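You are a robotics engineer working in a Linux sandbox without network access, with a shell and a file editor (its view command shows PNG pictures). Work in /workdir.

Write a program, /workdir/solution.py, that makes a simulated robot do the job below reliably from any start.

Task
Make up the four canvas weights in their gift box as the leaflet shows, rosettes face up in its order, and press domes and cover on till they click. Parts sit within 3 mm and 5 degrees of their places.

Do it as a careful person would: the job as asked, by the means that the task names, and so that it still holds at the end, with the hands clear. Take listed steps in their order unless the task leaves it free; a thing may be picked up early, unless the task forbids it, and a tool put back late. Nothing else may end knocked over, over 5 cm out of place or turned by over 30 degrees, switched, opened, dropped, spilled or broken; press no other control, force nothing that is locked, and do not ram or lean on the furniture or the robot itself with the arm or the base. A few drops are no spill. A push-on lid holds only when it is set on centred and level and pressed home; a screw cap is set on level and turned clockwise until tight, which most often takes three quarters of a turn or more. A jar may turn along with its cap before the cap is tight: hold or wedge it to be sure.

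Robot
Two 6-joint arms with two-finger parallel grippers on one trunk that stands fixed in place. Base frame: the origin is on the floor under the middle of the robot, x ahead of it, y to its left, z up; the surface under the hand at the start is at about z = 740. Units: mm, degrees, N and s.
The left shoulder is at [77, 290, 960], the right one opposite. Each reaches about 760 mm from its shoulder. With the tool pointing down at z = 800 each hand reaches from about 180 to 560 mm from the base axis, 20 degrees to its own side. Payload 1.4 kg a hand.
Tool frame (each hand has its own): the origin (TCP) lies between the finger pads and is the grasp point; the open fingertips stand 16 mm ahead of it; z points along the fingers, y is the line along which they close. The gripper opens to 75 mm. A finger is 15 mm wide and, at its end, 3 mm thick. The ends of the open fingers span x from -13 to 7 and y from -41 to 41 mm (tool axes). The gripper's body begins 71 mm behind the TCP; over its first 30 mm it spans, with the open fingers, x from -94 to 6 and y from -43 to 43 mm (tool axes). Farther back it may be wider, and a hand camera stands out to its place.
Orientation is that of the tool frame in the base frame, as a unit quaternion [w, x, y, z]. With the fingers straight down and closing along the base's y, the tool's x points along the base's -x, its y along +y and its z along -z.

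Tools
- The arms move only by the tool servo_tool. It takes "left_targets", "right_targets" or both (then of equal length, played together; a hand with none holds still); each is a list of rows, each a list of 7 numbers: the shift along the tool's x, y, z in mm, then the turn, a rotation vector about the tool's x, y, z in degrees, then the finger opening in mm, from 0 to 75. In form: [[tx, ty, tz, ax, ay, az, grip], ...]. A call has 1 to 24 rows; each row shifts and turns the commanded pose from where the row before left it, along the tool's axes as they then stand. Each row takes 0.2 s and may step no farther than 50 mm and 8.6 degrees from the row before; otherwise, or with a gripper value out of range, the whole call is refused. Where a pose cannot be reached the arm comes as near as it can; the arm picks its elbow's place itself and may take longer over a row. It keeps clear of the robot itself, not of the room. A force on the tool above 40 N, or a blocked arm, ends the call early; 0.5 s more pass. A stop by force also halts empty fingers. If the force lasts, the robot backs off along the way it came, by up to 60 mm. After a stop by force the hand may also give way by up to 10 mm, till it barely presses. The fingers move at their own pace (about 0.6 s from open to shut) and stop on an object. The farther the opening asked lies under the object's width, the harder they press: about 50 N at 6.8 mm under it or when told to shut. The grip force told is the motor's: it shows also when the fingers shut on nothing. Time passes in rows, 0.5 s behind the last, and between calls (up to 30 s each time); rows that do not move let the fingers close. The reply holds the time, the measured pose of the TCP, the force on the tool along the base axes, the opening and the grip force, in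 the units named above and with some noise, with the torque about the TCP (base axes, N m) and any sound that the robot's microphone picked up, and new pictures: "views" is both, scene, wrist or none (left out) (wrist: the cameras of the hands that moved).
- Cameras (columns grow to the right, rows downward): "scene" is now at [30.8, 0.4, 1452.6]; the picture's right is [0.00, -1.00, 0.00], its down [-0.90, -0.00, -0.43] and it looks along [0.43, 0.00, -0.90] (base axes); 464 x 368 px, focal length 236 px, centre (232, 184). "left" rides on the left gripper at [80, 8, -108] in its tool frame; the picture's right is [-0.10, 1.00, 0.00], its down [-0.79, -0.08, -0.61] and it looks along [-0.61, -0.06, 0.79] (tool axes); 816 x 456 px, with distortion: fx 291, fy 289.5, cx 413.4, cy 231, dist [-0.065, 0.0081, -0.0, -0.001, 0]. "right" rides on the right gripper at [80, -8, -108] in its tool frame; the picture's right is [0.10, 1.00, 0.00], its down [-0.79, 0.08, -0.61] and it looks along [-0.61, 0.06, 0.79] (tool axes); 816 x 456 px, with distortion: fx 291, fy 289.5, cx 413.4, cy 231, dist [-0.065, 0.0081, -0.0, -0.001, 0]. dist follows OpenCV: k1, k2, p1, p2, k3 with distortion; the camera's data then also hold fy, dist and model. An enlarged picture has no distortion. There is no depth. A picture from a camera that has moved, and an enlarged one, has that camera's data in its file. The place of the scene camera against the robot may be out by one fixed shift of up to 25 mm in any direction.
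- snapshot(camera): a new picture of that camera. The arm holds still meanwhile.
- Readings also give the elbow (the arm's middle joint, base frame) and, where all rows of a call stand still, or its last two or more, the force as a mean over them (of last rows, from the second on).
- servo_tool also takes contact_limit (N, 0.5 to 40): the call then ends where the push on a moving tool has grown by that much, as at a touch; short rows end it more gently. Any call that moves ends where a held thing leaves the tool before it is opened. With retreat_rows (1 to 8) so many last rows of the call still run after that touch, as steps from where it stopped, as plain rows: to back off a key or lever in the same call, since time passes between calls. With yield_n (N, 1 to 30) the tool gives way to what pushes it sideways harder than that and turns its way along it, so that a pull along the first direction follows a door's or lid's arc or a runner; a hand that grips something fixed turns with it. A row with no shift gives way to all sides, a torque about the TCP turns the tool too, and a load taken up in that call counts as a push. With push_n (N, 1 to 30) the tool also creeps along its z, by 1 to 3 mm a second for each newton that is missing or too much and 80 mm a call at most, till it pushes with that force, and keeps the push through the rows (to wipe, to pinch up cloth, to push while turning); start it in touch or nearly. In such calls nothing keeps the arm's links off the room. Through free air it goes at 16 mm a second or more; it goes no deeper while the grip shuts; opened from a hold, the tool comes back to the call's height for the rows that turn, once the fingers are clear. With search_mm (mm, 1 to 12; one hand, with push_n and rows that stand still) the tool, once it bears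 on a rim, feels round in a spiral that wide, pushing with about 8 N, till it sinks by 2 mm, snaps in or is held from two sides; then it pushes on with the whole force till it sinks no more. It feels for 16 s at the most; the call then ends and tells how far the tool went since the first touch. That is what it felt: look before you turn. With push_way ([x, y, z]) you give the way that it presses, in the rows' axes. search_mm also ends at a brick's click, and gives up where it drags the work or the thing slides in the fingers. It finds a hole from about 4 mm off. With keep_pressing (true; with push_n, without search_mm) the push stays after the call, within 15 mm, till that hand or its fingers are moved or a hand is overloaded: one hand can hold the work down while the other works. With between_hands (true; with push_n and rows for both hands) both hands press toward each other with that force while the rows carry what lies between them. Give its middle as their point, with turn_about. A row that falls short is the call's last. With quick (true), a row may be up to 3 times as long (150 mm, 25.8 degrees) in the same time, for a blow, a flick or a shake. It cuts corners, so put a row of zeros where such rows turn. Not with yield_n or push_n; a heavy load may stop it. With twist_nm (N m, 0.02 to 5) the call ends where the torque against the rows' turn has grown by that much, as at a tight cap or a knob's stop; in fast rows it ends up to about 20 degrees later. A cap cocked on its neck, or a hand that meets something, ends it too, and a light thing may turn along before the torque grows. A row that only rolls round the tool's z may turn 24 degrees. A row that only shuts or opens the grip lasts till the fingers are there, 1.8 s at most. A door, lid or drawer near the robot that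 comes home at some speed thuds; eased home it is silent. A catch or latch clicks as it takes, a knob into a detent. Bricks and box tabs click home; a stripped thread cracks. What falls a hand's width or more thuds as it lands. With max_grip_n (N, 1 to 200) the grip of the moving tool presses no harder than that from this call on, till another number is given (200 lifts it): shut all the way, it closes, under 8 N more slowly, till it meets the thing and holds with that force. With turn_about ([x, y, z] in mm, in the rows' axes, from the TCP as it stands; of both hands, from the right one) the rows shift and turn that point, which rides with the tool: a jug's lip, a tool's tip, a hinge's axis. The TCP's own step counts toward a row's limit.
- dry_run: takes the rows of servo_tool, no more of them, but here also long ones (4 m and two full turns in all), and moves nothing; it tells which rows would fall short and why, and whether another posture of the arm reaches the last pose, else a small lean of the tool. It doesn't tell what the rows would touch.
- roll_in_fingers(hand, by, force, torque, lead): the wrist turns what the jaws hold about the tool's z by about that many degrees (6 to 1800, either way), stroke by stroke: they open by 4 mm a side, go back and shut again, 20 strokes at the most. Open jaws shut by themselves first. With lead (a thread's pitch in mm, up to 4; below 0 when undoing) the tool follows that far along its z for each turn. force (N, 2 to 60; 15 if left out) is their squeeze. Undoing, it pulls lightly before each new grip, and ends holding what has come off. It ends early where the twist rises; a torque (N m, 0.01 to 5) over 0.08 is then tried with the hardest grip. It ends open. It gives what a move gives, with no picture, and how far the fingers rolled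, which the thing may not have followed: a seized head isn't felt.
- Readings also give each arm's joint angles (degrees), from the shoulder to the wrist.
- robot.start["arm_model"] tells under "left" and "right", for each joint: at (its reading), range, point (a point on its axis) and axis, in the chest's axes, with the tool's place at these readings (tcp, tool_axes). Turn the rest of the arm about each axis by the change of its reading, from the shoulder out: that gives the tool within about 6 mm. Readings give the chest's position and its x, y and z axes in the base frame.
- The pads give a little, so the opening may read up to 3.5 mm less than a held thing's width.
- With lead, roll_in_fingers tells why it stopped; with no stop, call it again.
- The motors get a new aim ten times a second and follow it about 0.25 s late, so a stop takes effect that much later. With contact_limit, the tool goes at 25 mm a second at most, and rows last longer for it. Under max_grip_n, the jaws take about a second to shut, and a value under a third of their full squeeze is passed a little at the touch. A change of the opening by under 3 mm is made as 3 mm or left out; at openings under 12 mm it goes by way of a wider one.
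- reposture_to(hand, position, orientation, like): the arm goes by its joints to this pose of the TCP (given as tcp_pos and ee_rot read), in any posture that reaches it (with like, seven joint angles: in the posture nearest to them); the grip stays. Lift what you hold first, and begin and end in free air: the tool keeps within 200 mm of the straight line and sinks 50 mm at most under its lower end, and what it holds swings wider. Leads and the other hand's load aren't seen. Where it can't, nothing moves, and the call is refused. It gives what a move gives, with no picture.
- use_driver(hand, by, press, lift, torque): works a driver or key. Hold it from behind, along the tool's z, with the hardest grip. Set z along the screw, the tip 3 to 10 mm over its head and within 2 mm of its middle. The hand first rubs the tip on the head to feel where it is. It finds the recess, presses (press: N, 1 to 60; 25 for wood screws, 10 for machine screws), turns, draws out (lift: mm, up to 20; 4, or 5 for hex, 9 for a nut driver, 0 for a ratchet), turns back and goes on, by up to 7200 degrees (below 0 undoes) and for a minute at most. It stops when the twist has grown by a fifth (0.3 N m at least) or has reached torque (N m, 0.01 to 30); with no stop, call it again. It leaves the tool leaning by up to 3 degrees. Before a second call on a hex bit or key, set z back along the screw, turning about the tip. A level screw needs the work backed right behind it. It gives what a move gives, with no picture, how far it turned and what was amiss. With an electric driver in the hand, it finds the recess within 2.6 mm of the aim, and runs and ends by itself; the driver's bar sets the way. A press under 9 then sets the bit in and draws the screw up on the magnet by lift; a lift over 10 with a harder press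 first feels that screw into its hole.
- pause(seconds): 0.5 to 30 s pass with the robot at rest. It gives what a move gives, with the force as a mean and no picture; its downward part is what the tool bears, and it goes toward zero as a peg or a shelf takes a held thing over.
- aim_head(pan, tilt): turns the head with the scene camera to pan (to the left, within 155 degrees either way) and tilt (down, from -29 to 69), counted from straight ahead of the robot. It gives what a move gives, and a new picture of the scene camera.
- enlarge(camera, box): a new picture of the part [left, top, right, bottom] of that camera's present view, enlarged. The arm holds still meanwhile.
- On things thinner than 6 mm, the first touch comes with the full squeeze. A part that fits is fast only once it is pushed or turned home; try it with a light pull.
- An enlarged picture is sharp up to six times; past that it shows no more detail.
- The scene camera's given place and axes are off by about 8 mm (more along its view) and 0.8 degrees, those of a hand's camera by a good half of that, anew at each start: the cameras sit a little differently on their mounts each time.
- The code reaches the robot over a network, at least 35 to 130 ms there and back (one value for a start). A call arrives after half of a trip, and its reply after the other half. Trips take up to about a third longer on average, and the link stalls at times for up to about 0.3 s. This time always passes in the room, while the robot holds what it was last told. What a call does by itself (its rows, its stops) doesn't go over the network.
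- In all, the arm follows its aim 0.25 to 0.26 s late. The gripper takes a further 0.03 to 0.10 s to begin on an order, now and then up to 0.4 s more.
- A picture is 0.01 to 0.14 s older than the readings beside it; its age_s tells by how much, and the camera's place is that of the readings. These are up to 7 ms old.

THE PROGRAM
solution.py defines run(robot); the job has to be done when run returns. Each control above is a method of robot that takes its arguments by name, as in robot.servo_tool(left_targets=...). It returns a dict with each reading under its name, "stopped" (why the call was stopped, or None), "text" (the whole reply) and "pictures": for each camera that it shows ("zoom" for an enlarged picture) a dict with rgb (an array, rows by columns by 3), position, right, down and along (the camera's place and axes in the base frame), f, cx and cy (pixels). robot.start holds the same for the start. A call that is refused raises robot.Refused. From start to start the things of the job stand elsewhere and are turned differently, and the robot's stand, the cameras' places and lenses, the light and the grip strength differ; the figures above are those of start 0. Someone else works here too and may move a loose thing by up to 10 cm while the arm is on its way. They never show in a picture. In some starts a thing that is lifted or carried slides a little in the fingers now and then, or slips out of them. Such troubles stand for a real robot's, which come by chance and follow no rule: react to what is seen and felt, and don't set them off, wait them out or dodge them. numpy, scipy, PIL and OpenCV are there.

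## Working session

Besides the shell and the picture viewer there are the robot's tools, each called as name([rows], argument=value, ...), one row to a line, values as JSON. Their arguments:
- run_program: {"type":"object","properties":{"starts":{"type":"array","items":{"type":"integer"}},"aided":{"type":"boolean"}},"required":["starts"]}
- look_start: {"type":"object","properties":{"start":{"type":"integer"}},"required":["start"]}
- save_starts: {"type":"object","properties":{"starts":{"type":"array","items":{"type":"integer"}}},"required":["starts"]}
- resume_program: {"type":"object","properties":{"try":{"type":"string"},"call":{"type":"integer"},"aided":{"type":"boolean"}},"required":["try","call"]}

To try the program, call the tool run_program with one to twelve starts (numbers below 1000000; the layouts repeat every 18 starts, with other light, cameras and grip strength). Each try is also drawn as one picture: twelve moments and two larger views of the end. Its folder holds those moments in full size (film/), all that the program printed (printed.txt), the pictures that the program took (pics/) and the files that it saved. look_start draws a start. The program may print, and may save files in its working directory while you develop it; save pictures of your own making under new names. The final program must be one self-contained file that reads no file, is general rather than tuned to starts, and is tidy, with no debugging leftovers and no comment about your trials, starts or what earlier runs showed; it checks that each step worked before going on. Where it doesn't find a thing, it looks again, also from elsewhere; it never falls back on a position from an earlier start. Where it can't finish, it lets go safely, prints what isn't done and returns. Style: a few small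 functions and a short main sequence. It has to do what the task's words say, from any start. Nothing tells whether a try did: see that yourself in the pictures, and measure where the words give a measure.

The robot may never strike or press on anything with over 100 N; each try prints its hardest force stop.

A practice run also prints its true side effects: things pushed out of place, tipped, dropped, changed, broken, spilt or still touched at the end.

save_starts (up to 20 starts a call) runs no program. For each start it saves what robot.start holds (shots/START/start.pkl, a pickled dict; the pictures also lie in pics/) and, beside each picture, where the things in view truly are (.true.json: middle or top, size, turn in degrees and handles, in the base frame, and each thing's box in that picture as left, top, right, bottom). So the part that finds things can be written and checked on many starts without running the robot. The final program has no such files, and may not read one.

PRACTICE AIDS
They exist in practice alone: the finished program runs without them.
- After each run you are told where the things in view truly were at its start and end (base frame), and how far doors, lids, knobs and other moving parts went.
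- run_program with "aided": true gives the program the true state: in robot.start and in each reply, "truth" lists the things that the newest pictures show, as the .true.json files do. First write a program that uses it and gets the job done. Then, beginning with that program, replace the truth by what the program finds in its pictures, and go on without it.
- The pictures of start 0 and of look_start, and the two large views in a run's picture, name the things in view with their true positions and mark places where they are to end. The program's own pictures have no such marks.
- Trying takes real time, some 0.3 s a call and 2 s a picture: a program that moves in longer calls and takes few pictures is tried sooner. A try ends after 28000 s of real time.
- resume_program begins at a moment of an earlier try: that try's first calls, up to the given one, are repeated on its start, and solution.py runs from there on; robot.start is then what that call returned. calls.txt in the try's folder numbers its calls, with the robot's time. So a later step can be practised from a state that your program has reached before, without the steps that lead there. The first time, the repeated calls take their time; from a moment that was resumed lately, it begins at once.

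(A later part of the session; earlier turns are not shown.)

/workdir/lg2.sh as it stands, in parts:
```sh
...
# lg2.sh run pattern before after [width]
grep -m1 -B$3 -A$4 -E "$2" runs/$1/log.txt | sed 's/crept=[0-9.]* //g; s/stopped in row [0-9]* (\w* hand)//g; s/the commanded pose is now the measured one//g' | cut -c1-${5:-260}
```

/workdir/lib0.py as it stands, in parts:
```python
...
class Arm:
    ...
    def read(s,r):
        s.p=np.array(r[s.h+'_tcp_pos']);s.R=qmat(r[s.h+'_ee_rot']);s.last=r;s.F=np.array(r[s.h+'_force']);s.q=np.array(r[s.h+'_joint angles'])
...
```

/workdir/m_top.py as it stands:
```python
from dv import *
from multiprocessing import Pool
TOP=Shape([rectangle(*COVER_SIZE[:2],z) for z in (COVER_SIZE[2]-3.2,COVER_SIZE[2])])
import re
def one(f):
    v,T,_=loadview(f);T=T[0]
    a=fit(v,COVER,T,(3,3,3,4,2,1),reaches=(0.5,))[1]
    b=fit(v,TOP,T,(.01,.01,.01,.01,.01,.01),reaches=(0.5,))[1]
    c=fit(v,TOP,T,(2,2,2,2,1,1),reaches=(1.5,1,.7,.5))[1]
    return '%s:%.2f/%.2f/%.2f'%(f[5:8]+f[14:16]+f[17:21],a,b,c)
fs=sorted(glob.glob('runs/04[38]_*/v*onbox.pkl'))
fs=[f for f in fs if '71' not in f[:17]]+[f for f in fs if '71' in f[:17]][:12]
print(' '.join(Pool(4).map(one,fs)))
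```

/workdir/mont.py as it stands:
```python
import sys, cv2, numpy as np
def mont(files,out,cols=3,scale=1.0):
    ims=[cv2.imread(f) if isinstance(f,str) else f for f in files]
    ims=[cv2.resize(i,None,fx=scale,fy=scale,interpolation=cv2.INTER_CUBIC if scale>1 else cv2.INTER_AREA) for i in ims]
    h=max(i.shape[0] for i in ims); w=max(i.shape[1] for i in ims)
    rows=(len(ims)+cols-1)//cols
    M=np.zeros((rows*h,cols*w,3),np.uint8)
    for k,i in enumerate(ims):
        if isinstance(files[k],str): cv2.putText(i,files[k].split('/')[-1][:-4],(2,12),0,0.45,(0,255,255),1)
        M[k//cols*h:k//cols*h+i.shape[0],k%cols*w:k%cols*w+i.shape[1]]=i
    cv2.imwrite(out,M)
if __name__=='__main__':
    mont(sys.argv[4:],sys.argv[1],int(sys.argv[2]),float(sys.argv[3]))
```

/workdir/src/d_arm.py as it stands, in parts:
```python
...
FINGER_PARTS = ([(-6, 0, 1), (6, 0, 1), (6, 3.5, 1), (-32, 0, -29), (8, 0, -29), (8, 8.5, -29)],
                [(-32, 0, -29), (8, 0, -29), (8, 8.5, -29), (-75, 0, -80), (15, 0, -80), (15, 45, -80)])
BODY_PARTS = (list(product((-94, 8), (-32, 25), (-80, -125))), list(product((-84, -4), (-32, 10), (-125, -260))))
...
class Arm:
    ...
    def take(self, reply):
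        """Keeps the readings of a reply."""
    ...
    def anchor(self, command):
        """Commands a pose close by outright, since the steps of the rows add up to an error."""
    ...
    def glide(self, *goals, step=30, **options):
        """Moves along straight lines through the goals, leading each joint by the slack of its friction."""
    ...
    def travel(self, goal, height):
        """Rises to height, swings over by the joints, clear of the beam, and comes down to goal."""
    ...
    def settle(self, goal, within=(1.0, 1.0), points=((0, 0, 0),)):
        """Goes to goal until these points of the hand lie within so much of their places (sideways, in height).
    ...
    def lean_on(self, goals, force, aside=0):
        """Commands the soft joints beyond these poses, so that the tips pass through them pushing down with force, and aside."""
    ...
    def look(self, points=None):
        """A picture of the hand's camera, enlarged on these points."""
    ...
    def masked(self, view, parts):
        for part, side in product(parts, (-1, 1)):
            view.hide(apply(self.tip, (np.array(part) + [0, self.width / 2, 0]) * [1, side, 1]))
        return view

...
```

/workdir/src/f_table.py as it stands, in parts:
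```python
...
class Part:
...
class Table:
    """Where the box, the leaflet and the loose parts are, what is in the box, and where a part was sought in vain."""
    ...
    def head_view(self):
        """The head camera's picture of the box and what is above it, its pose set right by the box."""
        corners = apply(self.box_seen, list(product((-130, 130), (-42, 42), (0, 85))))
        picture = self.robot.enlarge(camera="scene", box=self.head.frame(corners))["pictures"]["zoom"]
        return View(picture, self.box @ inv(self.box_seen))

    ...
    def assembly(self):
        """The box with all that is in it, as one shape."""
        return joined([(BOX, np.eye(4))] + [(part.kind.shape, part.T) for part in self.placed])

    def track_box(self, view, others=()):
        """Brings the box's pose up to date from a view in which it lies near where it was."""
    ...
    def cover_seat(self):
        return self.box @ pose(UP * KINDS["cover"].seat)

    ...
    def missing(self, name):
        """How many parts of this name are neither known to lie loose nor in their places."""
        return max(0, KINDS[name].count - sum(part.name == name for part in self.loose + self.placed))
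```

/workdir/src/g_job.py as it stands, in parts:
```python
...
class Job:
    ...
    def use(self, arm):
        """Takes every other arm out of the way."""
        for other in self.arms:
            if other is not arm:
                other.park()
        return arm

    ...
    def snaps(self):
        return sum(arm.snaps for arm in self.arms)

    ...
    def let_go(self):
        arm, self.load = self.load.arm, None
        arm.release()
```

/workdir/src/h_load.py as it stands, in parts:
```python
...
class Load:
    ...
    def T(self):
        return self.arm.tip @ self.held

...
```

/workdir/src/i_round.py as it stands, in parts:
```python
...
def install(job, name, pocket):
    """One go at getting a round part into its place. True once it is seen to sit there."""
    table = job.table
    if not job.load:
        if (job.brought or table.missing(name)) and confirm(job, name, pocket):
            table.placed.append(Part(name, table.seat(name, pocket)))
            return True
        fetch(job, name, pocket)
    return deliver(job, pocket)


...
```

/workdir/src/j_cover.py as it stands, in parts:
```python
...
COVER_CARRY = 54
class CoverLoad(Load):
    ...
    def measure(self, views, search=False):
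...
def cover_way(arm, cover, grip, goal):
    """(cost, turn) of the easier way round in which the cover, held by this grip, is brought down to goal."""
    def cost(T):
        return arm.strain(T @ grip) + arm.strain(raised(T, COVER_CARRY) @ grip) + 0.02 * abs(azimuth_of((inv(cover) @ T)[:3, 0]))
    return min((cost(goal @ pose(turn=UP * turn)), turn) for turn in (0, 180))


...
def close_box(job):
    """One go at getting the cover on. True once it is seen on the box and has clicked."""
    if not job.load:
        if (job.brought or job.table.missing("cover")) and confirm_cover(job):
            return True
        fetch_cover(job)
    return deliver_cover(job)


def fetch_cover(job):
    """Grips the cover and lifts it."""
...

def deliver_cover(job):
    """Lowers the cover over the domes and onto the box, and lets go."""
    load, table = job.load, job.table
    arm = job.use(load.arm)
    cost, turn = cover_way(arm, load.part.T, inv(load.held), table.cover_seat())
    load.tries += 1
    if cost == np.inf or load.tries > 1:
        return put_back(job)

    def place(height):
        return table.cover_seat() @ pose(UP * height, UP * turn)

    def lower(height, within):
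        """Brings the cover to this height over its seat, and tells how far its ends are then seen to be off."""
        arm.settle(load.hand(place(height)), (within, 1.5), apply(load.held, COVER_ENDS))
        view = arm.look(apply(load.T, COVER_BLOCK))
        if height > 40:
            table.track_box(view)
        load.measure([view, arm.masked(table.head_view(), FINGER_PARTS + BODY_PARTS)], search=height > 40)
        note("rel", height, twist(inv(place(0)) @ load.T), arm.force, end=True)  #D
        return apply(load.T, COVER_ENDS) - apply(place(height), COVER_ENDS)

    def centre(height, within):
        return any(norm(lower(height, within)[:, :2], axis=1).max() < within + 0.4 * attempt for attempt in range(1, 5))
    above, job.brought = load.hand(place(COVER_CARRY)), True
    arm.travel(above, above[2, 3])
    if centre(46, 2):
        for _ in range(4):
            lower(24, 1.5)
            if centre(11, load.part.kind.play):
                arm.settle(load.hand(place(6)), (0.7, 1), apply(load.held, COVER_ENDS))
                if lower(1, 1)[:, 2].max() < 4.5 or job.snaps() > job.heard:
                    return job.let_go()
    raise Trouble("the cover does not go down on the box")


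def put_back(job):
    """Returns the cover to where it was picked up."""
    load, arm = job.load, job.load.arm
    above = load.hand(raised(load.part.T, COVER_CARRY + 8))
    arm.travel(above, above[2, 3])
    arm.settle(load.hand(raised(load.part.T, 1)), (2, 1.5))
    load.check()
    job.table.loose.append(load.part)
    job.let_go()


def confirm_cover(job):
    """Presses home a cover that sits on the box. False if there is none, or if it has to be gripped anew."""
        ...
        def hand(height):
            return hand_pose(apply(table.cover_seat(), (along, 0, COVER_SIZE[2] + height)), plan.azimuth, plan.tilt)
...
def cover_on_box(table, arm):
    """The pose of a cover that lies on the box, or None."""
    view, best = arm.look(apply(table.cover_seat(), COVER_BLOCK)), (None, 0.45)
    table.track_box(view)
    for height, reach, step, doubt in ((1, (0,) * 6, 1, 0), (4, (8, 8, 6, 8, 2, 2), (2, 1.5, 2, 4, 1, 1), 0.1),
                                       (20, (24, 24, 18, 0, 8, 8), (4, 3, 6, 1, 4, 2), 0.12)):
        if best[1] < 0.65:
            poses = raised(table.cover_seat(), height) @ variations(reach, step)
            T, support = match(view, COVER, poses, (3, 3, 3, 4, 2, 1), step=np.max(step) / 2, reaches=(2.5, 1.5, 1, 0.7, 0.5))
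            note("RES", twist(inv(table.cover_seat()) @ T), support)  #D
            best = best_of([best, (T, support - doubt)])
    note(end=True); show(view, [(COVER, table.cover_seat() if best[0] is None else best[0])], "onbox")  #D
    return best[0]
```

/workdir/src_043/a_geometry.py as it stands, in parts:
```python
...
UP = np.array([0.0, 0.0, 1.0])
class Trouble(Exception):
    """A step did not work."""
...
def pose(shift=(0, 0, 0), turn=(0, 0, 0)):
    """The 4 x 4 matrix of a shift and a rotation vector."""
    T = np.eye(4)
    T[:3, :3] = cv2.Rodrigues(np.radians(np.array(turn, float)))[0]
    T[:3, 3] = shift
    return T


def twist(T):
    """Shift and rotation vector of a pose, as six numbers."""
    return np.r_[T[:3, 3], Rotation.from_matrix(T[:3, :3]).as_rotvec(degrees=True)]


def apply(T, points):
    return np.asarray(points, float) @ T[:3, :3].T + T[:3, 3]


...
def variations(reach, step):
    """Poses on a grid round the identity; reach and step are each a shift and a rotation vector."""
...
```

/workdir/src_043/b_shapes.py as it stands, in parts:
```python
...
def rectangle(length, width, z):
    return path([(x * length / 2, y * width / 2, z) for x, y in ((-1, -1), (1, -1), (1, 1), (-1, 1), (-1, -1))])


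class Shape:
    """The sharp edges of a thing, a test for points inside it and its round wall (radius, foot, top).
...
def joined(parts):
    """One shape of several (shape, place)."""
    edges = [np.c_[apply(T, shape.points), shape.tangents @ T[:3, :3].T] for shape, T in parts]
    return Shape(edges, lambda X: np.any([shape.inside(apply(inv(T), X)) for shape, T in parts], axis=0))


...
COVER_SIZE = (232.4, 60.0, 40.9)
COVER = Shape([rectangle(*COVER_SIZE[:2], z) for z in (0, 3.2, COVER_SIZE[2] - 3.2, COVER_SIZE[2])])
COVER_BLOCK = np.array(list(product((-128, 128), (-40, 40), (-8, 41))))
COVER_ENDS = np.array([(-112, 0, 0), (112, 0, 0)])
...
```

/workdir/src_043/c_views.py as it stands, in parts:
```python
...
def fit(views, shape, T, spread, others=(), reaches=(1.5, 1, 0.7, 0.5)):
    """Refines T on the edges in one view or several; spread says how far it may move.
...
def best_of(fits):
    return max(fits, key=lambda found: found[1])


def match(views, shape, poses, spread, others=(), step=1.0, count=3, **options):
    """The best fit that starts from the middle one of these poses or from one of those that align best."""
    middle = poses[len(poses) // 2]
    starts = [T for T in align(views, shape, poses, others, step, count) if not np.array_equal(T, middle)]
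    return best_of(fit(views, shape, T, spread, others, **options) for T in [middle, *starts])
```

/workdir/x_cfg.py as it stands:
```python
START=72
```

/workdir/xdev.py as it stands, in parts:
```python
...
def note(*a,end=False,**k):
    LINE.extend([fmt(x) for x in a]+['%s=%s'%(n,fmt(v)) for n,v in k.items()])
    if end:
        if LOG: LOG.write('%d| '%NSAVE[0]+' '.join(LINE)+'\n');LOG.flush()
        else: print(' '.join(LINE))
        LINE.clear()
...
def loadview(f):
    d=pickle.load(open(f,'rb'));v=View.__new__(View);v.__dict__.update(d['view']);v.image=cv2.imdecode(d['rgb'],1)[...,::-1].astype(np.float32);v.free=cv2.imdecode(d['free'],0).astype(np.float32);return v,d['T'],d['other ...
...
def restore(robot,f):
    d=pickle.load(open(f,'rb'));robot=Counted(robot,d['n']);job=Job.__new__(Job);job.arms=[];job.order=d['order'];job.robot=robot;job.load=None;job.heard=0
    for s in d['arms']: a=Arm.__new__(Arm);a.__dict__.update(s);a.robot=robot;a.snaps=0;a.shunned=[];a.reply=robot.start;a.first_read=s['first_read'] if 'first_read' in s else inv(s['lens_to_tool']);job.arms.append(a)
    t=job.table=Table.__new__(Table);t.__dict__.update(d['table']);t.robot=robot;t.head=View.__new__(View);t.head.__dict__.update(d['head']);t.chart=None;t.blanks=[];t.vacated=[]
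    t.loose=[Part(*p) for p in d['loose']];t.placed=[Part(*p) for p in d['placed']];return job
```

resume_program(try="048_start72", call=720)

```text
start 72: the program ran to its end; ended at 1154 s after 215 calls; force stops 0; side effects: weights cover is still touched; picture: runs/054_start72/film.png
truly, at the start (base frame, mm): gift box base middle [373.0, 23.0, 748.0], turned -92.0 degrees; weight shell middle [211.0, 226.0, 750.0], turned 2.0 degrees; steel slug middle [407.0, 199.0, 746.0], turned 107.0 degrees; rosette disc middle [454.0, -213.0, 757.0], turned -72.0 degrees; weight shell middle [229.0, 306.0, 750.0], turned 127.0 degrees; steel slug middle [230.0, 160.0, 746.0], turned -166.0 degrees; rosette disc middle [367.0, -167.0, 757.0], turned -72.0 degrees; weight shell middle [316.0, 301.0, 750.0], turned 116.0 degrees; steel slug middle [393.0, 264.0, 746.0], turned -174.0 degrees; rosette disc middle [433.0, -146.0, 757.0], turned -72.0 degrees; weight shell middle [228.0, 75.0, 750.0], turned 47.0 degrees; steel slug middle [316.0, 227.0, 746.0], turned -72.0 degrees; rosette disc middle [388.0, -234.0, 757.0], turned -72.0 degrees; gold-rimmed dome middle [251.0, -40.0, 749.0], turned 109.0 degrees; gold-rimmed dome middle [274.0, -165.0, 749.0], turned 102.0 degrees; gold-rimmed dome middle [394.0, -345.0, 749.0], turned -34.0 degrees
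truly, at the end (base frame, mm): gift box base middle [370.0, 27.0, 748.0], turned -92.0 degrees; weight shell middle [369.0, -2.0, 760.0], turned 87.0 degrees; rosette disc middle [373.0, 110.0, 769.0], turned -141.0 degrees; weight shell middle [374.0, 111.0, 760.0], turned -179.0 degrees; rosette disc middle [371.0, 55.0, 769.0], turned -157.0 degrees; weight shell middle [371.0, 55.0, 760.0], turned 30.0 degrees; rosette disc middle [369.0, -2.0, 769.0], turned -38.0 degrees; weight shell middle [367.0, -58.0, 760.0], turned 50.0 degrees; rosette disc middle [367.0, -58.0, 769.0], turned -31.0 degrees; gold-rimmed dome middle [374.0, 111.0, 775.0], turned 94.0 degrees; gold-rimmed dome middle [371.0, 55.0, 775.0], turned -9.0 degrees; gold-rimmed dome middle [367.0, -58.0, 775.0], turned 25.0 degrees; gold-rimmed dome middle [369.0, -2.0, 775.0], turned -171.0 degrees; box cover middle [368.0, 26.0, 792.0], turned -92.0 degrees; peg board middle [411.0, -190.0, 747.0], turned -72.0 degrees; leaflet middle [693.0, 32.0, 873.0], turned -94.0 degrees
camera in cover frame [-108.8   -0.6  108.9]
(0, 0, 0) [ 2.3  1.9 16.3 -3.6  3.4  0. ] True [ 2.   1.5 11.8 -3.3  3.2 -0. ] False [-0.6 -0.  10.7 -3.4  3.9  0.1] [-0.5 -0.2  1.2 -1.4 -0.1 -0.1] [-0.6 -1.9 -0.1 -1.1  0.3  0.1] F [1.  0.6 8.1] 0
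(0, 1.2, 0) [ 2.8  0.4 16.5 -4.4  3.   0. ] True [ 2.1  1.  12.7 -4.1  2.6 -0.1] False [-1.2 -1.7  8.8 -3.8  2.3 -0.1] [-1.3 -1.8  3.2 -0.3 -0.1 -0.1] [ 0.1 -3.4  0.6 -0.3 -0.  -0.1] F [0.7 0.5 4. ] 0
(0, -1.2, 0) [ 2.   2.4 16.2 -4.4  2.8 -0.2] False [ 3.6  2.8 12.7 -4.1  2.2 -0.2] True [-3.9 -1.5 10.5 -4.   2.  -0.3] [-0.7 -1.7  2.4 -0.1 -0.8 -0.3] [-0.7 -2.9  1.  -0.3 -0.5 -0.2] F [-1.2  0.6  5. ] 0
(0, 0, 0.5) [ 2.6  1.3 17.  -4.7  2.3  0.7] False [ 4.   2.2 15.4 -4.5  1.9  0.2] False [-2.2 -2.4 10.6 -4.2  2.5  0.7] [-1.4 -1.8  3.2  0.2  0.  -0.1] [-2.2 -2.7 -0.   0.4  0.3 -0. ] F [-2.   0.2  5.2] 0
(0, 0, -0.5) [ 1.6  1.7 16.7 -3.6  3.1 -0.3] False [ 1.6  1.4 14.3 -3.7  3.  -0.3] False [ 1.5  1.2 14.1 -4.   3.  -0.2] [-0.1  1.2  7.3  0.4 -0.2 -0.4] [-0.1  0.   6.6  0.5 -0.2 -0.4] F [0.9 0.3 9.5] 0
(1.2, 0, 0) [ 1.4  1.8 17.4 -3.7  2.4 -0.2] True [ 2.2  2.  11.7 -2.9  1.9 -0.1] False [-4.3 -2.3  9.8 -4.3  2.6 -0.5] [-3.3 -2.7  2.7 -0.2  0.1 -0.3] [-3.2 -4.2  0.1 -0.4  0.3 -0.2] F [ 0.8 -0.6  4.5] 0
(-1.2, 0, 0) [ 2.8  0.9 16.5 -3.9  3.   0. ] False [ 2.7  0.9 16.6 -3.9  2.9  0. ] False [ 2.6  0.9 16.6 -3.9  3.   0. ] [ 0.2  0.9  7.9  1.1  0.1 -0.3] [-0.   0.2  6.4  0.7  0.4 -0.3] F [-2.1  0.7  9.8] 0
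```

```bash
cd /workdir && rm -rf src_048 && cp -r src src_048 && python3 - <<'EOF'
s=open('src/j_cover.py').read()
a=s.index("def deliver_cover(job):");b=s.index("def put_back(job):")
s=s[:a]+'''def deliver_cover(job):
    """Brings the cover down on the box, trying one corner after another, and lets go."""
    load = job.load
    cost, turn = cover_way(job.use(load.arm), load.part.T, inv(load.held), job.table.cover_seat())
    load.tries += 1
    if cost == np.inf or load.tries > 1:
        return put_back(job)
    for corner in ((1, 1), (-1, -1), (1, -1), (-1, 1)):
        if hook_on(job.table, load, turn, *corner) or job.snaps() > job.heard:
            return job.let_go()
    raise Trouble("the cover does not go down on the box")


def hook_on(table, load, turn, end, side):
    """Lowers the cover over the domes, hooks a corner over the rim of the box, draws it snug and swings the rest down.
    True if it is then seen to be down."""
    arm = load.arm

    def place(height, outward=0, pitch=0, roll=0):
        shift = (2.5 * end * outward, 1.7 * side * outward, height)
        return table.cover_seat() @ pose(turn=UP * turn) @ pose(shift, (-side * roll, end * pitch, 0))

    def move(*where, within=1):
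        arm.settle(load.hand(place(*where)), (within, within), apply(load.held, COVER_ENDS))

    def miss(*where):
        """How far the cover's ends are seen to be from where they should be."""
        view, high = arm.look(apply(load.T, COVER_BLOCK)), where[0] > 40
        if high:
            table.track_box(view)
        load.measure([view, arm.masked(table.head_view(), FINGER_PARTS + BODY_PARTS)], search=high)
        note("rel", where[0], twist(inv(place(0)) @ load.T), arm.force, end=True)  #D
        return apply(load.T, COVER_ENDS) - apply(place(*where), COVER_ENDS)
    above = load.hand(place(COVER_CARRY))
    arm.travel(above, above[2, 3])
    for where, within in (((46,), 2), ((28, 0, 1, 2), 1.5), ((17, 1, 2.5, 3.5), 1)):
        for attempt in range(1, 5):
            move(*where, within=within)
            off = miss(*where)
            if norm(off[:, :2], axis=1).max() < within + 0.4 * attempt:
                break
        if norm(off[:, :2], axis=1).max() > 4 or off[:, 2].mean() > 5:
            return False
    move(12, 1, 2.5, 3.5)
    miss(12, 1, 2.5, 3.5)  #D
    move(11, -1, 2.5, 3.5)
    miss(11, -1, 2.5, 3.5)  #D
    arm.glide(load.hand(place(7, -1, 2.5)), load.hand(place(0, -1)), step=2)
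    arm.lean_on([load.hand(place(0))] * 2, 3)
    return miss(0)[:, 2].max() < 4.5


'''+s[b:]
s=s.replace('''        if (job.brought or table.missing''','''XX''')
s=s.replace('''if (job.brought or job.table.missing("cover")) and confirm_cover(job):''','''if job.table.missing("cover") and confirm_cover(job):''')
s=s.replace('''            note("RES", twist(inv(table.cover_seat()) @ T), support)  #D
            best = best_of([best, (T, support - doubt)])
''','''            top = fit(view, COVER_TOP, T, (2, 2, 2, 2, 1, 1))[1]
            note("RES", twist(inv(table.cover_seat()) @ T), support, top)  #D
            best = best_of([best, (T, (support - doubt) * (top > 0.58))])
''')
open('src/j_cover.py','w').write(s)
s=open('src/b_shapes.py').read()
s=s.replace('''COVER_BLOCK =''','''COVER_TOP = Shape([rectangle(*COVER_SIZE[:2], z) for z in (COVER_SIZE[2] - 3.2, COVER_SIZE[2])])
COVER_BLOCK =''')
open('src/b_shapes.py','w').write(s)
EOF
python3 m_top.py 2>&1 | tail -3 | cut -c1-2500
cat > exp32.py <<'EOF'
import glob
CK=glob.glob('/workdir/runs/048_start%d/ck*domes.pkl'%START)[0]
TRIALS=[((0,0,0),(1,1)),((0,0,0),(-1,-1)),((0,0,0),(1,-1)),((0,0,0),(-1,1)),((0,1,0),(1,1)),((0,-1,0),(1,1)),((0,0,.5),(1,1)),((0,0,-.5),(1,1))]
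def run(robot):
    job=restore(robot,CK);table=job.table;job.brought=False
    for a in job.arms: a.take(robot.start);a.command=a.read;a.opening=75
    job.arms[0].anchor(job.arms[0].read);job.arms[1].anchor(job.arms[1].read)
    fetch_cover(job);load=job.load;arm=load.arm
    cost,turn=cover_way(arm,load.part.T,inv(load.held),table.cover_seat())
    for e,c in TRIALS:
        table.cover_seat=lambda: table.box@pose(UP*8)@pose((*e[:2],0),UP*e[2])
        ok=hook_on(table,load,turn,*c);note('-----',e,c,ok,end=True)
        print(e,c,ok,twist(inv(table.box@pose(UP*8,UP*turn))@load.T),job.snaps())
        if job.snaps(): break
EOF
./build.sh xdev.py x_cfg.py exp32.py
```

```text
04354v130:0.74/0.92/0.94 04355v135:0.72/0.83/0.82 04358v137:0.73/0.81/0.80 04358v153:0.74/0.81/0.81 04359v137:0.74/0.85/0.86 04360v147:0.72/0.85/0.85 04361v181:0.75/0.79/0.74 04363v138:0.71/0.89/0.87 04366v125:0.77/0.86/0.85 04369v132:0.61/0.81/0.80 04370v143:0.69/0.72/0.71 04862v155:0.79/0.85/0.85 04864v134:0.72/0.83/0.84 04865v136:0.73/0.86/0.85 04866v171:0.51/0.28/0.27 04866v172:0.52/0.24/0.25 04866v173:0.69/0.55/0.55 04866v195:0.77/0.90/0.90 04867v150:0.66/0.90/0.89 04868v160:0.54/0.22/0.25 04868v161:0.48/0.21/0.22 04868v162:0.52/0.22/0.31 04868v174:0.80/0.90/0.91 04872v146:0.52/0.12/0.12 04872v147:0.56/0.47/0.47 04872v148:0.47/0.14/0.20 04872v162:0.66/0.71/0.72 04874v176:0.63/0.73/0.73 04875v149:0.62/0.66/0.65 04875v153:0.63/0.67/0.68 04876v130:0.59/0.46/0.45 04876v131:0.59/0.42/0.46 04876v132:0.51/0.15/0.19 04876v166:0.74/0.77/0.80 04871v118:0.57/0.33/0.33 04871v119:0.67/0.55/0.56 04871v120:0.57/0.48/0.47 04871v168:0.53/0.34/0.36 04871v169:0.67/0.54/0.54 04871v170:0.56/0.45/0.47 04871v218:0.63/0.53/0.54 04871v219:0.65/0.53/0.56 04871v220:0.54/0.44/0.44 04871v264:0.56/0.39/0.41 04871v265:0.67/0.56/0.54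 04871v266:0.57/0.48/0.49
```

resume_program(try="048_start72", call=720)

```text
start 72: the program ran to its end; ended at 1251 s after 305 calls; force stops 0; side effects: weights cover is still touched; picture: runs/055_start72/film.png
truly, at the start (base frame, mm): gift box base middle [373.0, 23.0, 748.0], turned -92.0 degrees; weight shell middle [211.0, 226.0, 750.0], turned 2.0 degrees; steel slug middle [407.0, 199.0, 746.0], turned 107.0 degrees; rosette disc middle [454.0, -213.0, 757.0], turned -72.0 degrees; weight shell middle [229.0, 306.0, 750.0], turned 127.0 degrees; steel slug middle [230.0, 160.0, 746.0], turned -166.0 degrees; rosette disc middle [367.0, -167.0, 757.0], turned -72.0 degrees; weight shell middle [316.0, 301.0, 750.0], turned 116.0 degrees; steel slug middle [393.0, 264.0, 746.0], turned -174.0 degrees; rosette disc middle [433.0, -146.0, 757.0], turned -72.0 degrees; weight shell middle [228.0, 75.0, 750.0], turned 47.0 degrees; steel slug middle [316.0, 227.0, 746.0], turned -72.0 degrees; rosette disc middle [388.0, -234.0, 757.0], turned -72.0 degrees; gold-rimmed dome middle [251.0, -40.0, 749.0], turned 109.0 degrees; gold-rimmed dome middle [274.0, -165.0, 749.0], turned 102.0 degrees; gold-rimmed dome middle [394.0, -345.0, 749.0], turned -34.0 degrees
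truly, at the end (base frame, mm): gift box base middle [362.0, 31.0, 748.0], turned -93.0 degrees; weight shell middle [361.0, 3.0, 760.0], turned 86.0 degrees; rosette disc middle [367.0, 114.0, 769.0], turned -140.0 degrees; weight shell middle [366.0, 114.0, 760.0], turned -179.0 degrees; rosette disc middle [364.0, 58.0, 769.0], turned -158.0 degrees; weight shell middle [364.0, 59.0, 760.0], turned 30.0 degrees; rosette disc middle [362.0, 2.0, 769.0], turned -39.0 degrees; weight shell middle [358.0, -52.0, 760.0], turned 51.0 degrees; rosette disc middle [359.0, -53.0, 769.0], turned -30.0 degrees; gold-rimmed dome middle [366.0, 114.0, 774.0], turned 95.0 degrees; gold-rimmed dome middle [364.0, 59.0, 775.0], turned -10.0 degrees; gold-rimmed dome middle [358.0, -52.0, 775.0], turned 26.0 degrees; gold-rimmed dome middle [361.0, 3.0, 775.0], turned -172.0 degrees; box cover middle [367.0, 23.0, 796.0], turned -93.0 degrees; peg board middle [411.0, -190.0, 747.0], turned -72.0 degrees; leaflet middle [693.0, 32.0, 873.0], turned -94.0 degrees
(0, 0, 0) (1, 1) True [-0.8 -1.4  0.2 -0.5  0.1 -0.3] 0
(0, 0, 0) (-1, -1) False [-1.3  2.3  3.9 -0.1  0.8  0.1] 0
(0, 0, 0) (1, -1) True [-5.4 -3.1 -2.5 -0.9  1.1 -0.3] 0
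(0, 0, 0) (-1, 1) True [-2.2 -2.  -1.7  0.6  0.8  0.4] 0
(0, 1, 0) (1, 1) True [-6.5 -4.6 -3.1 -0.8  1.6 -0.5] 0
(0, -1, 0) (1, 1) False [-0.4 -1.8 19.2 -4.4  2.9  0. ] 0
(0, 0, 0.5) (1, 1) False [ 0.4 -1.9 16.1 -4.   3.7  0.4] 0
(0, 0, -0.5) (1, 1) False [ 0.3  1.8 17.   0.2  1.4 -0.5] 0
```

```bash
cd /workdir && sed 's/crept=[0-9.]* //g' runs/055_start72/log.txt | cut -c1-200 | tail -75
```

```text
0| == cover left 4.18 [0.0 0.0 22.9 0.0 160.0 0.0]
0| head=0.83 by=[-1.2 1.3 0.2 -0.0 -0.0 -0.7] sup=0.72
1| sup=0.71
2| sup=0.70
3| miss=[-1.7 0.5 2.4 -0.4 1.0 0.4] w=59.40
5| box=0.62 moved=[-1.2 -1.4 1.4] held=[-1.3 -0.5 1.2 -0.1 -0.2 0.1] sup=0.72 rel 46 [-1.7 1.2 47.3 0.7 0.1 -0.1] [2.2 -0.2 -1.8]
7| held=[1.6 -0.1 -0.3 0.0 0.1 -0.1] sup=0.76 rel 28 [1.0 -0.6 26.8 -2.2 1.0 -0.1] [-1.4 0.6 0.4]
9| held=[-0.9 0.4 0.6 0.0 -0.1 0.1] sup=0.72 rel 17 [1.4 2.1 17.0 -3.3 3.3 0.3] [-1.3 1.3 -0.8]
11| held=[-0.4 0.2 0.5 0.0 0.0 -0.0] sup=0.70 rel 17 [1.2 1.9 17.5 -3.3 3.3 0.1] [-0.7 1.0 -1.1]
13| held=[0.0 0.0 0.1 -0.1 0.1 -0.0] sup=0.63 rel 12 [1.9 1.2 10.9 -2.9 2.6 -0.1] [0.8 -0.2 -1.2]
15| held=[1.0 0.0 0.2 0.0 -0.2 0.0] sup=0.66 rel 11 [-0.6 -0.6 10.6 -3.3 3.2 0.0] [-0.3 0.8 -0.7]
17| held=[0.5 -0.3 -0.3 -0.7 -0.0 -0.2] sup=0.53 rel 0 [-0.8 -1.4 0.2 -0.5 0.1 -0.3] [0.0 0.9 5.4]
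17| ----- (0, 0, 0) (1, 1) True
19| box=0.67 moved=[-2.5 1.8 -1.1] held=[-2.1 -1.5 -4.1 0.8 -0.4 0.0] sup=0.64 rel 46 [-0.8 0.7 44.0 1.2 0.0 0.4] [2.2 -0.9 -0.9]
21| held=[0.3 0.3 0.4 0.3 0.2 0.1] sup=0.69 rel 28 [0.5 -0.2 28.8 1.9 -0.6 -0.1] [-0.7 1.1 -0.3]
23| held=[-0.0 -0.1 -0.1 0.1 0.0 -0.0] sup=0.55 rel 17 [-2.1 -1.7 17.3 3.5 -2.7 -0.2] [0.5 -1.0 -1.2]
25| held=[0.2 -0.1 -0.2 -0.0 -0.1 0.0] sup=0.57 rel 12 [-2.9 -2.4 11.6 4.2 -3.3 0.0] [0.5 -0.7 0.2]
27| held=[-0.3 0.0 -0.1 0.2 -0.3 0.2] sup=0.56 rel 11 [-0.3 -0.5 9.0 2.9 -1.7 0.3] [-1.8 1.3 0.0]
29| held=[-1.4 1.8 0.5 0.0 0.6 -0.1] sup=0.54 rel 0 [-1.3 2.3 3.9 -0.1 0.8 0.1] [0.5 -0.5 9.4]
29| ----- (0, 0, 0) (-1, -1) False
31| box=0.66 moved=[-0.4 1.5 0.0] held=[-1.4 -2.3 -2.0 -0.2 -2.0 -0.1] sup=0.69 rel 46 [-0.8 -1.9 44.8 0.1 -2.4 -0.3] [1.5 -1.3 -1.3]
33| box=0.65 moved=[0.3 0.1 0.0] held=[0.1 0.0 0.0 0.1 -0.1 0.0] sup=0.70 rel 46 [0.2 -0.5 45.1 0.4 -2.5 -0.3] [2.7 -1.7 -0.8]
35| held=[-0.1 0.1 -0.2 0.3 -0.2 0.1] sup=0.58 rel 28 [0.6 -0.1 26.7 2.5 1.0 -0.1] [-0.4 1.0 -0.2]
37| held=[0.2 -0.0 0.1 -0.2 0.3 -0.1] sup=0.63 rel 17 [1.7 -2.2 18.0 3.3 3.8 -0.2] [-0.7 0.8 -0.9]
39| held=[0.9 -0.1 0.0 -0.2 -0.2 0.1] sup=0.63 rel 12 [1.1 -2.5 11.8 2.9 2.5 0.1] [0.5 -0.6 -0.9]
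41| held=[0.0 0.0 0.0 0.0 -0.0 0.0] sup=0.63 rel 11 [1.1 -2.5 11.9 2.9 2.4 0.1] [0.5 -0.6 -0.9]
43| held=[-0.1 0.1 0.6 -0.3 0.1 0.1] sup=0.58 rel 0 [-5.4 -3.1 -2.5 -0.9 1.1 -0.3] [-1.0 1.9 4.4]
43| ----- (0, 0, 0) (1, -1) True
45| box=0.64 moved=[-3.8 0.9 -0.4] held=[0.1 -0.1 -0.8 0.7 0.2 -0.1] sup=0.55 rel 46 [1.2 2.9 46.0 1.3 -0.2 0.4] [1.8 -1.0 -1.3]
47| box=0.62 moved=[0.2 0.4 0.1] held=[-0.0 -0.2 -0.4 -0.1 0.6 -0.3] sup=0.57 rel 46 [-1.0 -1.7 44.8 0.5 0.7 -0.4] [-0.2 -1.0 -2.4]
49| held=[-0.7 -0.1 -0.2 -0.0 0.2 -0.1] sup=0.56 rel 28 [-1.2 -0.2 27.2 -2.4 -0.8 -0.4] [-0.8 1.3 -0.8]
51| held=[0.4 0.1 0.4 -0.1 -0.0 0.0] sup=0.59 rel 17 [-2.4 1.4 17.0 -4.1 -2.5 -0.2] [-2.3 0.5 -0.7]
53| held=[-0.1 -0.1 -0.2 0.0 0.0 -0.0] sup=0.59 rel 12 [-2.6 1.5 15.3 -3.9 -2.6 -0.2] [1.0 -0.3 0.3]
55| held=[-0.7 -0.1 -0.1 -0.2 0.1 0.1] sup=0.68 rel 11 [1.1 -3.0 10.1 -4.0 -1.7 0.2] [-1.5 2.8 0.2]
57| held=[0.0 0.7 0.1 0.5 -0.1 0.3] sup=0.54 rel 0 [-2.2 -2.0 -1.7 0.6 0.8 0.4] [0.8 -0.4 4.7]
57| ----- (0, 0, 0) (-1, 1) True
59| box=0.63 moved=[-0.8 1.7 -0.5] held=[-1.9 -2.1 -3.4 1.2 2.4 -0.4] sup=0.59 rel 46 [0.1 -1.2 42.5 1.3 2.1 -0.7] [0.3 -0.6 -0.7]
61| box=0.61 moved=[0.3 0.1 -0.2] held=[0.4 0.2 0.5 -0.1 -0.0 -0.0] sup=0.57 rel 46 [0.4 -0.3 47.8 1.1 2.3 -0.1] [-2.4 1.1 -0.8]
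63| held=[0.2 0.1 0.2 -0.1 0.0 -0.0] sup=0.61 rel 28 [-0.8 0.5 27.7 -2.1 1.2 -0.1] [-0.7 0.2 -0.2]
65| held=[-0.4 0.5 1.0 -0.2 -0.2 0.1] sup=0.60 rel 17 [0.5 -0.9 17.6 -4.4 3.4 0.0] [-1.6 1.9 -0.3]
67| held=[-0.0 0.0 0.1 0.0 0.0 -0.0] sup=0.59 rel 17 [0.5 -0.9 17.6 -4.4 3.4 0.0] [-1.6 1.9 -0.3]
69| held=[0.0 -0.0 -0.1 0.0 0.0 -0.0] sup=0.59 rel 17 [0.5 -0.8 17.6 -4.4 3.4 -0.0] [-1.6 1.9 -0.3]
71| held=[-0.1 -0.0 -0.0 -0.0 -0.0 -0.0] sup=0.60 rel 17 [0.6 -0.8 17.6 -4.4 3.4 -0.0] [-1.6 1.9 -0.3]
73| held=[0.0 0.0 0.0 0.0 0.0 0.0] sup=0.59 rel 12 [0.6 -0.8 17.6 -4.4 3.4 -0.0] [-1.6 1.9 -0.3]
75| held=[0.3 -0.2 -0.5 0.1 -0.3 0.1] sup=0.60 rel 11 [-2.8 -2.9 9.6 -3.7 2.1 0.1] [1.7 -1.2 -1.2]
77| held=[-0.3 0.5 1.1 -0.2 0.3 -0.1] sup=0.57 rel 0 [-6.5 -3.6 -3.1 -0.8 1.6 -0.5] [-1.1 2.0 3.1]
77| ----- (0, 1, 0) (1, 1) True
79| box=0.64 moved=[-2.2 2.2 0.4] held=[-1.5 -1.7 -3.8 0.9 0.4 -0.2] sup=0.54 rel 46 [-1.0 0.6 41.7 0.4 1.0 0.3] [1.9 -0.4 -0.8]
81| held=[-0.8 0.3 0.6 -0.2 -0.0 0.0] sup=0.59 rel 28 [-1.1 -0.2 28.3 -2.6 0.7 -0.1] [-1.5 0.2 -0.4]
83| held=[-0.4 0.3 0.7 -0.2 -0.3 0.1] sup=0.60 rel 17 [-0.4 -2.8 19.3 -4.5 2.9 0.0] [-2.1 1.8 0.4]
85| held=[-0.1 -0.0 0.0 -0.0 -0.0 0.0] sup=0.60 rel 17 [-0.4 -2.8 19.3 -4.5 2.9 0.0] [-2.1 1.8 0.4]
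87| held=[-0.0 0.0 0.0 0.0 -0.0 0.0] sup=0.60 rel 17 [-0.4 -2.8 19.3 -4.4 2.9 0.0] [-2.1 1.8 0.4]
89| held=[0.0 -0.1 -0.1 0.0 0.0 -0.0] sup=0.60 rel 17 [-0.4 -2.8 19.2 -4.4 2.9 0.0] [-2.1 1.8 0.4]
89| ----- (0, -1, 0) (1, 1) False
91| box=0.66 moved=[-0.7 -0.9 0.0] held=[0.1 -0.0 -0.1 0.1 0.2 -0.1] sup=0.55 rel 46 [-2.0 1.5 46.9 0.5 0.0 0.3] [1.9 -1.1 -0.8]
93| box=0.65 moved=[-0.3 -0.4 -0.1] held=[0.2 0.2 0.4 -0.1 -0.0 0.0] sup=0.55 rel 46 [-1.9 1.2 47.1 0.3 -0.0 0.3] [0.2 -0.9 -1.0]
95| held=[0.4 0.1 0.4 -0.1 -0.1 0.0] sup=0.56 rel 28 [0.1 -0.7 27.2 -2.4 1.2 -0.3] [-1.7 1.8 -0.1]
97| held=[0.4 -0.2 -0.4 0.1 0.1 -0.0] sup=0.55 rel 17 [0.4 -1.9 16.1 -3.9 3.7 -0.1] [-1.6 1.7 -0.4]
99| held=[0.0 0.0 0.0 0.0 0.0 -0.0] sup=0.55 rel 17 [0.4 -1.9 16.1 -3.9 3.7 -0.1] [-1.6 1.7 -0.4]
101| held=[0.0 0.0 0.0 -0.0 -0.0 0.0] sup=0.55 rel 17 [0.4 -1.9 16.1 -3.9 3.7 -0.1] [-1.6 1.7 -0.4]
103| held=[-0.0 -0.0 -0.0 -0.0 -0.0 0.0] sup=0.55 rel 17 [0.4 -1.9 16.1 -3.9 3.7 -0.1] [-1.6 1.7 -0.4]
103| ----- (0, 0, 0.5) (1, 1) False
105| box=0.66 moved=[1.2 0.8 0.4] held=[-2.4 -0.1 -0.3 0.1 -0.0 0.0] sup=0.54 rel 46 [-1.6 -0.7 46.9 0.3 -0.5 -0.3] [2.2 -0.8 -0.8]
107| held=[1.2 0.1 0.2 -0.1 -0.2 0.1] sup=0.62 rel 28 [1.6 -1.1 28.0 -2.4 1.2 0.2] [-1.1 0.7 -1.4]
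109| held=[0.8 -0.2 -0.4 0.2 0.1 -0.0] sup=0.59 rel 28 [0.9 0.4 28.2 -2.0 1.6 0.1] [-1.9 1.5 -0.8]
111| held=[-0.4 0.2 0.4 -0.1 -0.1 0.0] sup=0.62 rel 17 [2.2 -0.2 18.6 -3.9 2.7 -0.3] [-0.8 1.6 1.4]
113| held=[0.0 -0.0 0.0 -0.0 -0.0 -0.0] sup=0.62 rel 17 [2.2 -0.2 18.6 -3.9 2.7 -0.4] [-0.8 1.6 1.4]
115| held=[0.0 0.0 0.0 -0.0 0.0 -0.0] sup=0.62 rel 17 [2.3 -0.2 18.6 -3.9 2.7 -0.4] [-0.8 1.6 1.4]
117| held=[0.0 -0.0 0.0 0.0 -0.0 -0.0] sup=0.61 rel 17 [2.3 -0.2 18.6 -3.9 2.7 -0.4] [-0.8 1.6 1.4]
119| held=[0.0 0.3 0.6 -0.1 -0.2 0.1] sup=0.63 rel 12 [2.3 -0.7 18.5 -4.0 2.5 -0.1] [-0.2 1.7 4.9]
121| held=[0.3 -0.2 -0.2 0.0 -0.0 -0.0] sup=0.61 rel 11 [1.1 -0.9 17.7 -3.3 1.9 -0.2] [0.8 0.3 6.4]
123| held=[-0.4 1.8 1.1 -0.0 1.9 -0.0] sup=0.59 rel 0 [0.3 1.8 17.0 0.2 1.4 0.0] [-2.1 3.0 12.4]
123| ----- (0, 0, -0.5) (1, 1) False
```

```bash
cd /workdir && python3 - <<'EOF'
import json,glob
f=sorted(glob.glob('shots/*/pics/*scene.true.json'))[0]
d=json.load(open(f));print(json.dumps(d)[:700])
EOF
grep -l truth *.py | head -20; cat dv.py
```

```text
{"time_s": 0.0, "things": [{"name": "gift box base", "centre": [373.0, 23.0, 748.0], "size": [236.0, 60.0, 16.0], "yaw": -92.0, "tilt": 0, "foot_top_z": [740.0, 756.0], "box": [186, 167, 260, 188]}, {"name": "weight shell", "centre": [211.0, 226.0, 750.0], "size": [48.0, 48.0, 20.0], "yaw": 2.0, "tilt": 0, "foot_top_z": [740.0, 760.0], "box": [144, 217, 162, 232]}, {"name": "steel slug", "centre": [407.0, 199.0, 746.0], "size": [30.0, 30.0, 12.0], "yaw": 107.0, "tilt": 0, "foot_top_z": [740.0, 752.0], "box": [166, 163, 175, 172]}, {"name": "rosette disc", "centre": [454.0, -213.0, 757.0], "size": [37.0, 37.0, 6.0], "yaw": -72.0, "tilt": 0, "foot_top_z": [754.0, 760.0], "box": [289, 150, 300,
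exp10.py
exp11.py
exp17.py
exp29.py
exp4.py
exp9.py
m_cal.py
solution.py
xdev.py
import glob,json,pickle,sys,time
exec(''.join(open(f).read() for f in sorted(glob.glob('/workdir/src/*.py')))+open('/workdir/xdev.py').read())
from mont import mont
def loadpic(png):
    d=json.load(open(png[:-4]+'.json'));d['rgb']=cv2.imread(png)[...,::-1].copy();return d
def true_things(s): 
    out={}
    for c in ('scene','left','right'):
        for t in json.load(open('/workdir/shots/%d/pics/000_%s.true.json'%(s%18,c)))['things']: out[tuple(t['centre'])]=t
    return list(out.values())
```

```bash
cd /workdir && cat > m_rel.py <<'EOF'
from dv import *
run=sys.argv[1];d=pickle.load(open(glob.glob('runs/048_start%s/ck*domes.pkl'%run.split('start')[1])[0],'rb'))
t=Table(None);t.box=d['table']['box'];t.placed=[Part(*p) for p in d['placed']]
inner=joined([(p.kind.shape,p.T) for p in t.placed])
fs=sorted(glob.glob('runs/%s/v*held.pkl'%run))[:int(sys.argv[2])]
bh=bs=t.box
for a,b in zip(fs[::2],fs[1::2]):
    (va,T,_),(vb,_,_)=loadview(a),loadview(b);T=T[0]
    sh=t.assembly()
    bh,s1=match(va,sh,bh@variations((4,4,3,0,0,1),1),(3,3,2,.4,.4,1),count=2)
    bs,s2=match(vb,sh,bs@variations((4,4,0,0,0,1),1),(3,3,.5,.1,.1,1),count=2)
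    c1,k1=fit(va,COVER,T,(2,1,1,1,1,.5),reaches=(2,1.5,1,.7,.5))
    vb.T=bh@inv(bs)@vb.T
    c2,k2=fit([va,vb],COVER,T,(2,1,1,1,1,.5),reaches=(2,1.5,1,.7,.5))
    S=pose(UP*8)
    print(a[-13:-9],'hand box',twist(inv(t.box)@bh),'%.2f'%s1,'head box',twist(inv(t.box)@bs)[[0,1,5]],'%.2f'%s2,'rel',twist(inv(bh@S)@c1),'%.2f'%k1,'both',twist(inv(bh@S)@c2),'%.2f'%k2)
EOF
python3 m_rel.py 055_start72 56
```

```text
v004 hand box [-2.   1.   0.5 -0.2  0.5 -0.3] 0.63 head box [-1.2  0.6 -0.1] 0.75 rel [  1.6  -1.   47.6  -0.1   0.8 180. ] 0.71 both [  1.9  -1.   47.7  -0.1   0.8 180. ] 0.73
v006 hand box [-0.7  0.3 -0.3 -0.3  0.8 -0.2] 0.62 head box [-1.2  0.6 -0.1] 0.72 rel [ -1.7   1.4  28.2  -1.8  -3.9 179.9] 0.74 both [ -1.    1.4  28.3  -1.7  -3.6 179.9] 0.76
v008 hand box [-1.9  1.  -1.  -0.2  0.6 -0.2] 0.61 head box [-1.1  0.6 -0.1] 0.72 rel [  -1.6   -1.7   18.9    5.7    6.  -179.7] 0.62 both [  -1.2   -1.7   18.9    5.6    6.2 -179.7] 0.65
v010 hand box [-2.   1.5 -0.4 -0.3  0.7 -0.2] 0.59 head box [-1.1  0.6 -0.1] 0.72 rel [ -1.5  -1.8  18.4  -5.9  -6.2 179.7] 0.62 both [  -1.2   -1.8   18.6    5.6    6.4 -179.7] 0.69
v012 hand box [-1.7  1.7 -0.6 -0.1  0.6 -0.2] 0.58 head box [-1.1  0.6 -0.1] 0.72 rel [ -2.5  -1.2  11.9  -4.6  -5.2 179.5] 0.63 both [ -2.   -1.2  12.1  -4.4  -5.7 179.6] 0.67
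v014 hand box [-1.1  2.3 -1.1  0.1  0.4 -0.3] 0.59 head box [-1.1  0.9 -0.1] 0.74 rel [ -0.4   0.1  12.2  -5.7  -5.5 179.7] 0.64 both [   0.2   -0.1   12.4    5.1    5.4 -179.7] 0.64
v016 hand box [-0.8  2.5 -2.2  0.1  0.2 -0.3] 0.59 head box [-1.1  1.  -0.2] 0.73 rel [  0.7   0.4   2.9  -0.   -0.3 179.8] 0.58 both [ -0.4   0.7   2.8   0.   -1.2 179.8] 0.59
v018 hand box [ 0.5  3.6  0.2  0.1  0.6 -0.4] 0.65 head box [3.4 5.4 0.8] 0.55 rel [   0.5   -0.7   43.6   -0.6   -3.1 -179.3] 0.63 both [   0.5   -1.    44.4    0.    -2.7 -179.5] 0.61
v020 hand box [ 0.4  4.1 -0.2  0.1  0.9 -0.5] 0.69 head box [ 3.3  6.7 -0.3] 0.79 rel [  -1.    -0.2   29.2   -0.7   -3.5 -180. ] 0.60 both [  -0.6   -0.6   30.2   -0.7   -2.9 -179.9] 0.56
v022 hand box [ 2.   3.   0.6  0.1  0.8 -0.4] 0.56 head box [ 3.4  6.6 -0.3] 0.70 rel [ -0.3   2.3  17.    4.2   5.6 179.6] 0.61 both [  0.7   2.1  17.2   4.5   5.6 179.8] 0.53
v024 hand box [ 2.4  3.2 -0.1  0.2  0.4 -0.3] 0.61 head box [ 3.4  6.7 -0.2] 0.68 rel [  0.3   3.   11.5   6.1   7.2 179.7] 0.62 both [  0.2   2.9  11.5   6.2   7.3 179.7] 0.49
v026 hand box [ 0.3  4.6 -1.3  0.1  0.4 -0.5] 0.62 head box [ 3.3  6.5 -0.3] 0.68 rel [  -1.1   -0.     9.7   -3.1   -5.1 -179.7] 0.63 both [   0.2   -0.2   10.2   -3.5   -4.8 -179.5] 0.53
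v028 hand box [ 1.5  4.5 -2.   0.1  0.6 -0.5] 0.59 head box [ 3.3  6.4 -0.3] 0.65 rel [  -0.2   -2.7    6.3    0.6    1.7 -179.8] 0.55 both [  -0.8   -3.     6.5    0.6    1.2 -179.8] 0.57
v030 hand box [ 2.   4.1  0.2  0.1  0.8 -0.5] 0.66 head box [ 5.7  7.8 -0.7] 0.77 rel [  0.8   1.9  44.8   4.1   0.6 179.7] 0.62 both [  0.4   1.9  44.9   4.    0.6 179.7] 0.44
v032 hand box [ 2.2  3.8  0.5 -0.   0.9 -0.4] 0.65 head box [ 5.8  7.5 -0.6] 0.75 rel [ -0.5   0.6  44.9   4.4   0.9 179.7] 0.61 both [ -0.7   0.6  44.9   4.4   0.9 179.7] 0.45
v034 hand box [ 1.3  4.8 -0.4 -0.1  0.9 -0.7] 0.62 head box [ 5.8  7.5 -0.6] 0.72 rel [   0.1   -1.    27.4    1.5   -4.2 -179.8] 0.60 both [   1.1   -0.9   27.5    1.6   -4.  -179.8] 0.47
v036 hand box [ 1.1  4.8 -0.2 -0.2  0.9 -0.7] 0.56 head box [ 5.4  7.4 -0.6] 0.67 rel [  -1.2    1.2   18.2    5.4   -5.4 -179.7] 0.63 both [  -0.5    1.2   18.2    6.    -5.3 -179.8] 0.50
v038 hand box [ 1.9  4.1  0.3 -0.2  0.7 -0.7] 0.61 head box [ 5.5  7.3 -0.6] 0.72 rel [ -1.    2.3  11.1  -4.3   5.2 179.9] 0.62 both [  -0.8    2.1   11.8    3.2   -4.8 -179.6] 0.50
v040 hand box [ 1.9  4.1  0.2 -0.1  0.6 -0.7] 0.62 head box [ 5.5  7.3 -0.6] 0.72 rel [ -0.8   2.3  11.2  -4.2   5.2 179.9] 0.61 both [  -0.8    2.1   11.9    3.1   -5.  -179.6] 0.49
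v042 hand box [ 1.5  5.6 -1.3  0.   0.7 -0.8] 0.58 head box [ 5.5  7.1 -0.4] 0.71 rel [   5.2    1.4   -1.3    1.3    0.7 -180. ] 0.59 both [   6.2    1.4   -1.4    1.4    0.6 -180. ] 0.44
v044 hand box [ 3.   7.6  0.1  0.1  0.6 -0.9] 0.63 head box [ 6.1 10.7 -1.3] 0.51 rel [  -3.8   -3.    46.1   -2.    -2.5 -179.2] 0.63 both [  -1.3   -3.    46.2   -0.9   -2.1 -179.5] 0.55
v046 hand box [ 3.2  7.3  0.   0.2  0.7 -0.9] 0.62 head box [ 9.5 13.5 -1.3] 0.79 rel [  1.2   1.6  45.1  -0.8   0.9 179.6] 0.59 both [  2.7   1.6  45.1  -0.8   0.8 179.6] 0.47
v048 hand box [ 5.   6.8 -0.2  0.1  0.7 -0.7] 0.64 head box [ 9.4 13.4 -1.3] 0.77 rel [ -0.5   0.4  27.8   2.3  -3.5 179.6] 0.60 both [ -0.8   0.4  28.    2.2  -3.8 179.6] 0.44
v050 hand box [ 4.8  7.1 -1.6  0.2  0.4 -0.6] 0.62 head box [ 9.5 13.3 -1.3] 0.76 rel [  0.7  -1.3  18.6   5.   -5.9 179.5] 0.56 both [  0.7  -1.2  18.4   4.4  -5.9 179.3] 0.43
v052 hand box [ 5.2  7.  -1.7  0.2  0.3 -0.6] 0.64 head box [ 9.5 13.2 -1.3] 0.76 rel [  1.7  -1.1  16.7   4.7  -5.6 179.4] 0.57 both [  0.4  -1.1  16.7   4.3  -5.6 179.3] 0.47
v054 hand box [ 2.7  8.9 -1.6  0.4  0.3 -0.9] 0.62 head box [ 9.3 13.2 -1.3] 0.73 rel [  -0.     1.3   12.    -4.     5.  -179.6] 0.57 both [   0.     1.6   11.5   -3.7    4.8 -179.7] 0.47
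v056 hand box [ 5.7  7.7 -1.7  0.4  0.2 -0.6] 0.61 head box [ 9.3 13.3 -1.1] 0.72 rel [  -1.3    1.6    0.     0.3   -1.2 -179.9] 0.55 both [  -1.5    1.6    0.3    0.4   -0.2 -179.8] 0.48
v058 hand box [ 5.3  8.2 -0.7  0.5  0.1 -0.8] 0.62 head box [11.4 15.5 -1.3] 0.78 rel [  0.1   2.7  42.   -2.    3.4 179.4] 0.51 both [  0.5   2.6  42.4  -2.6   3.  179.2] 0.39
```

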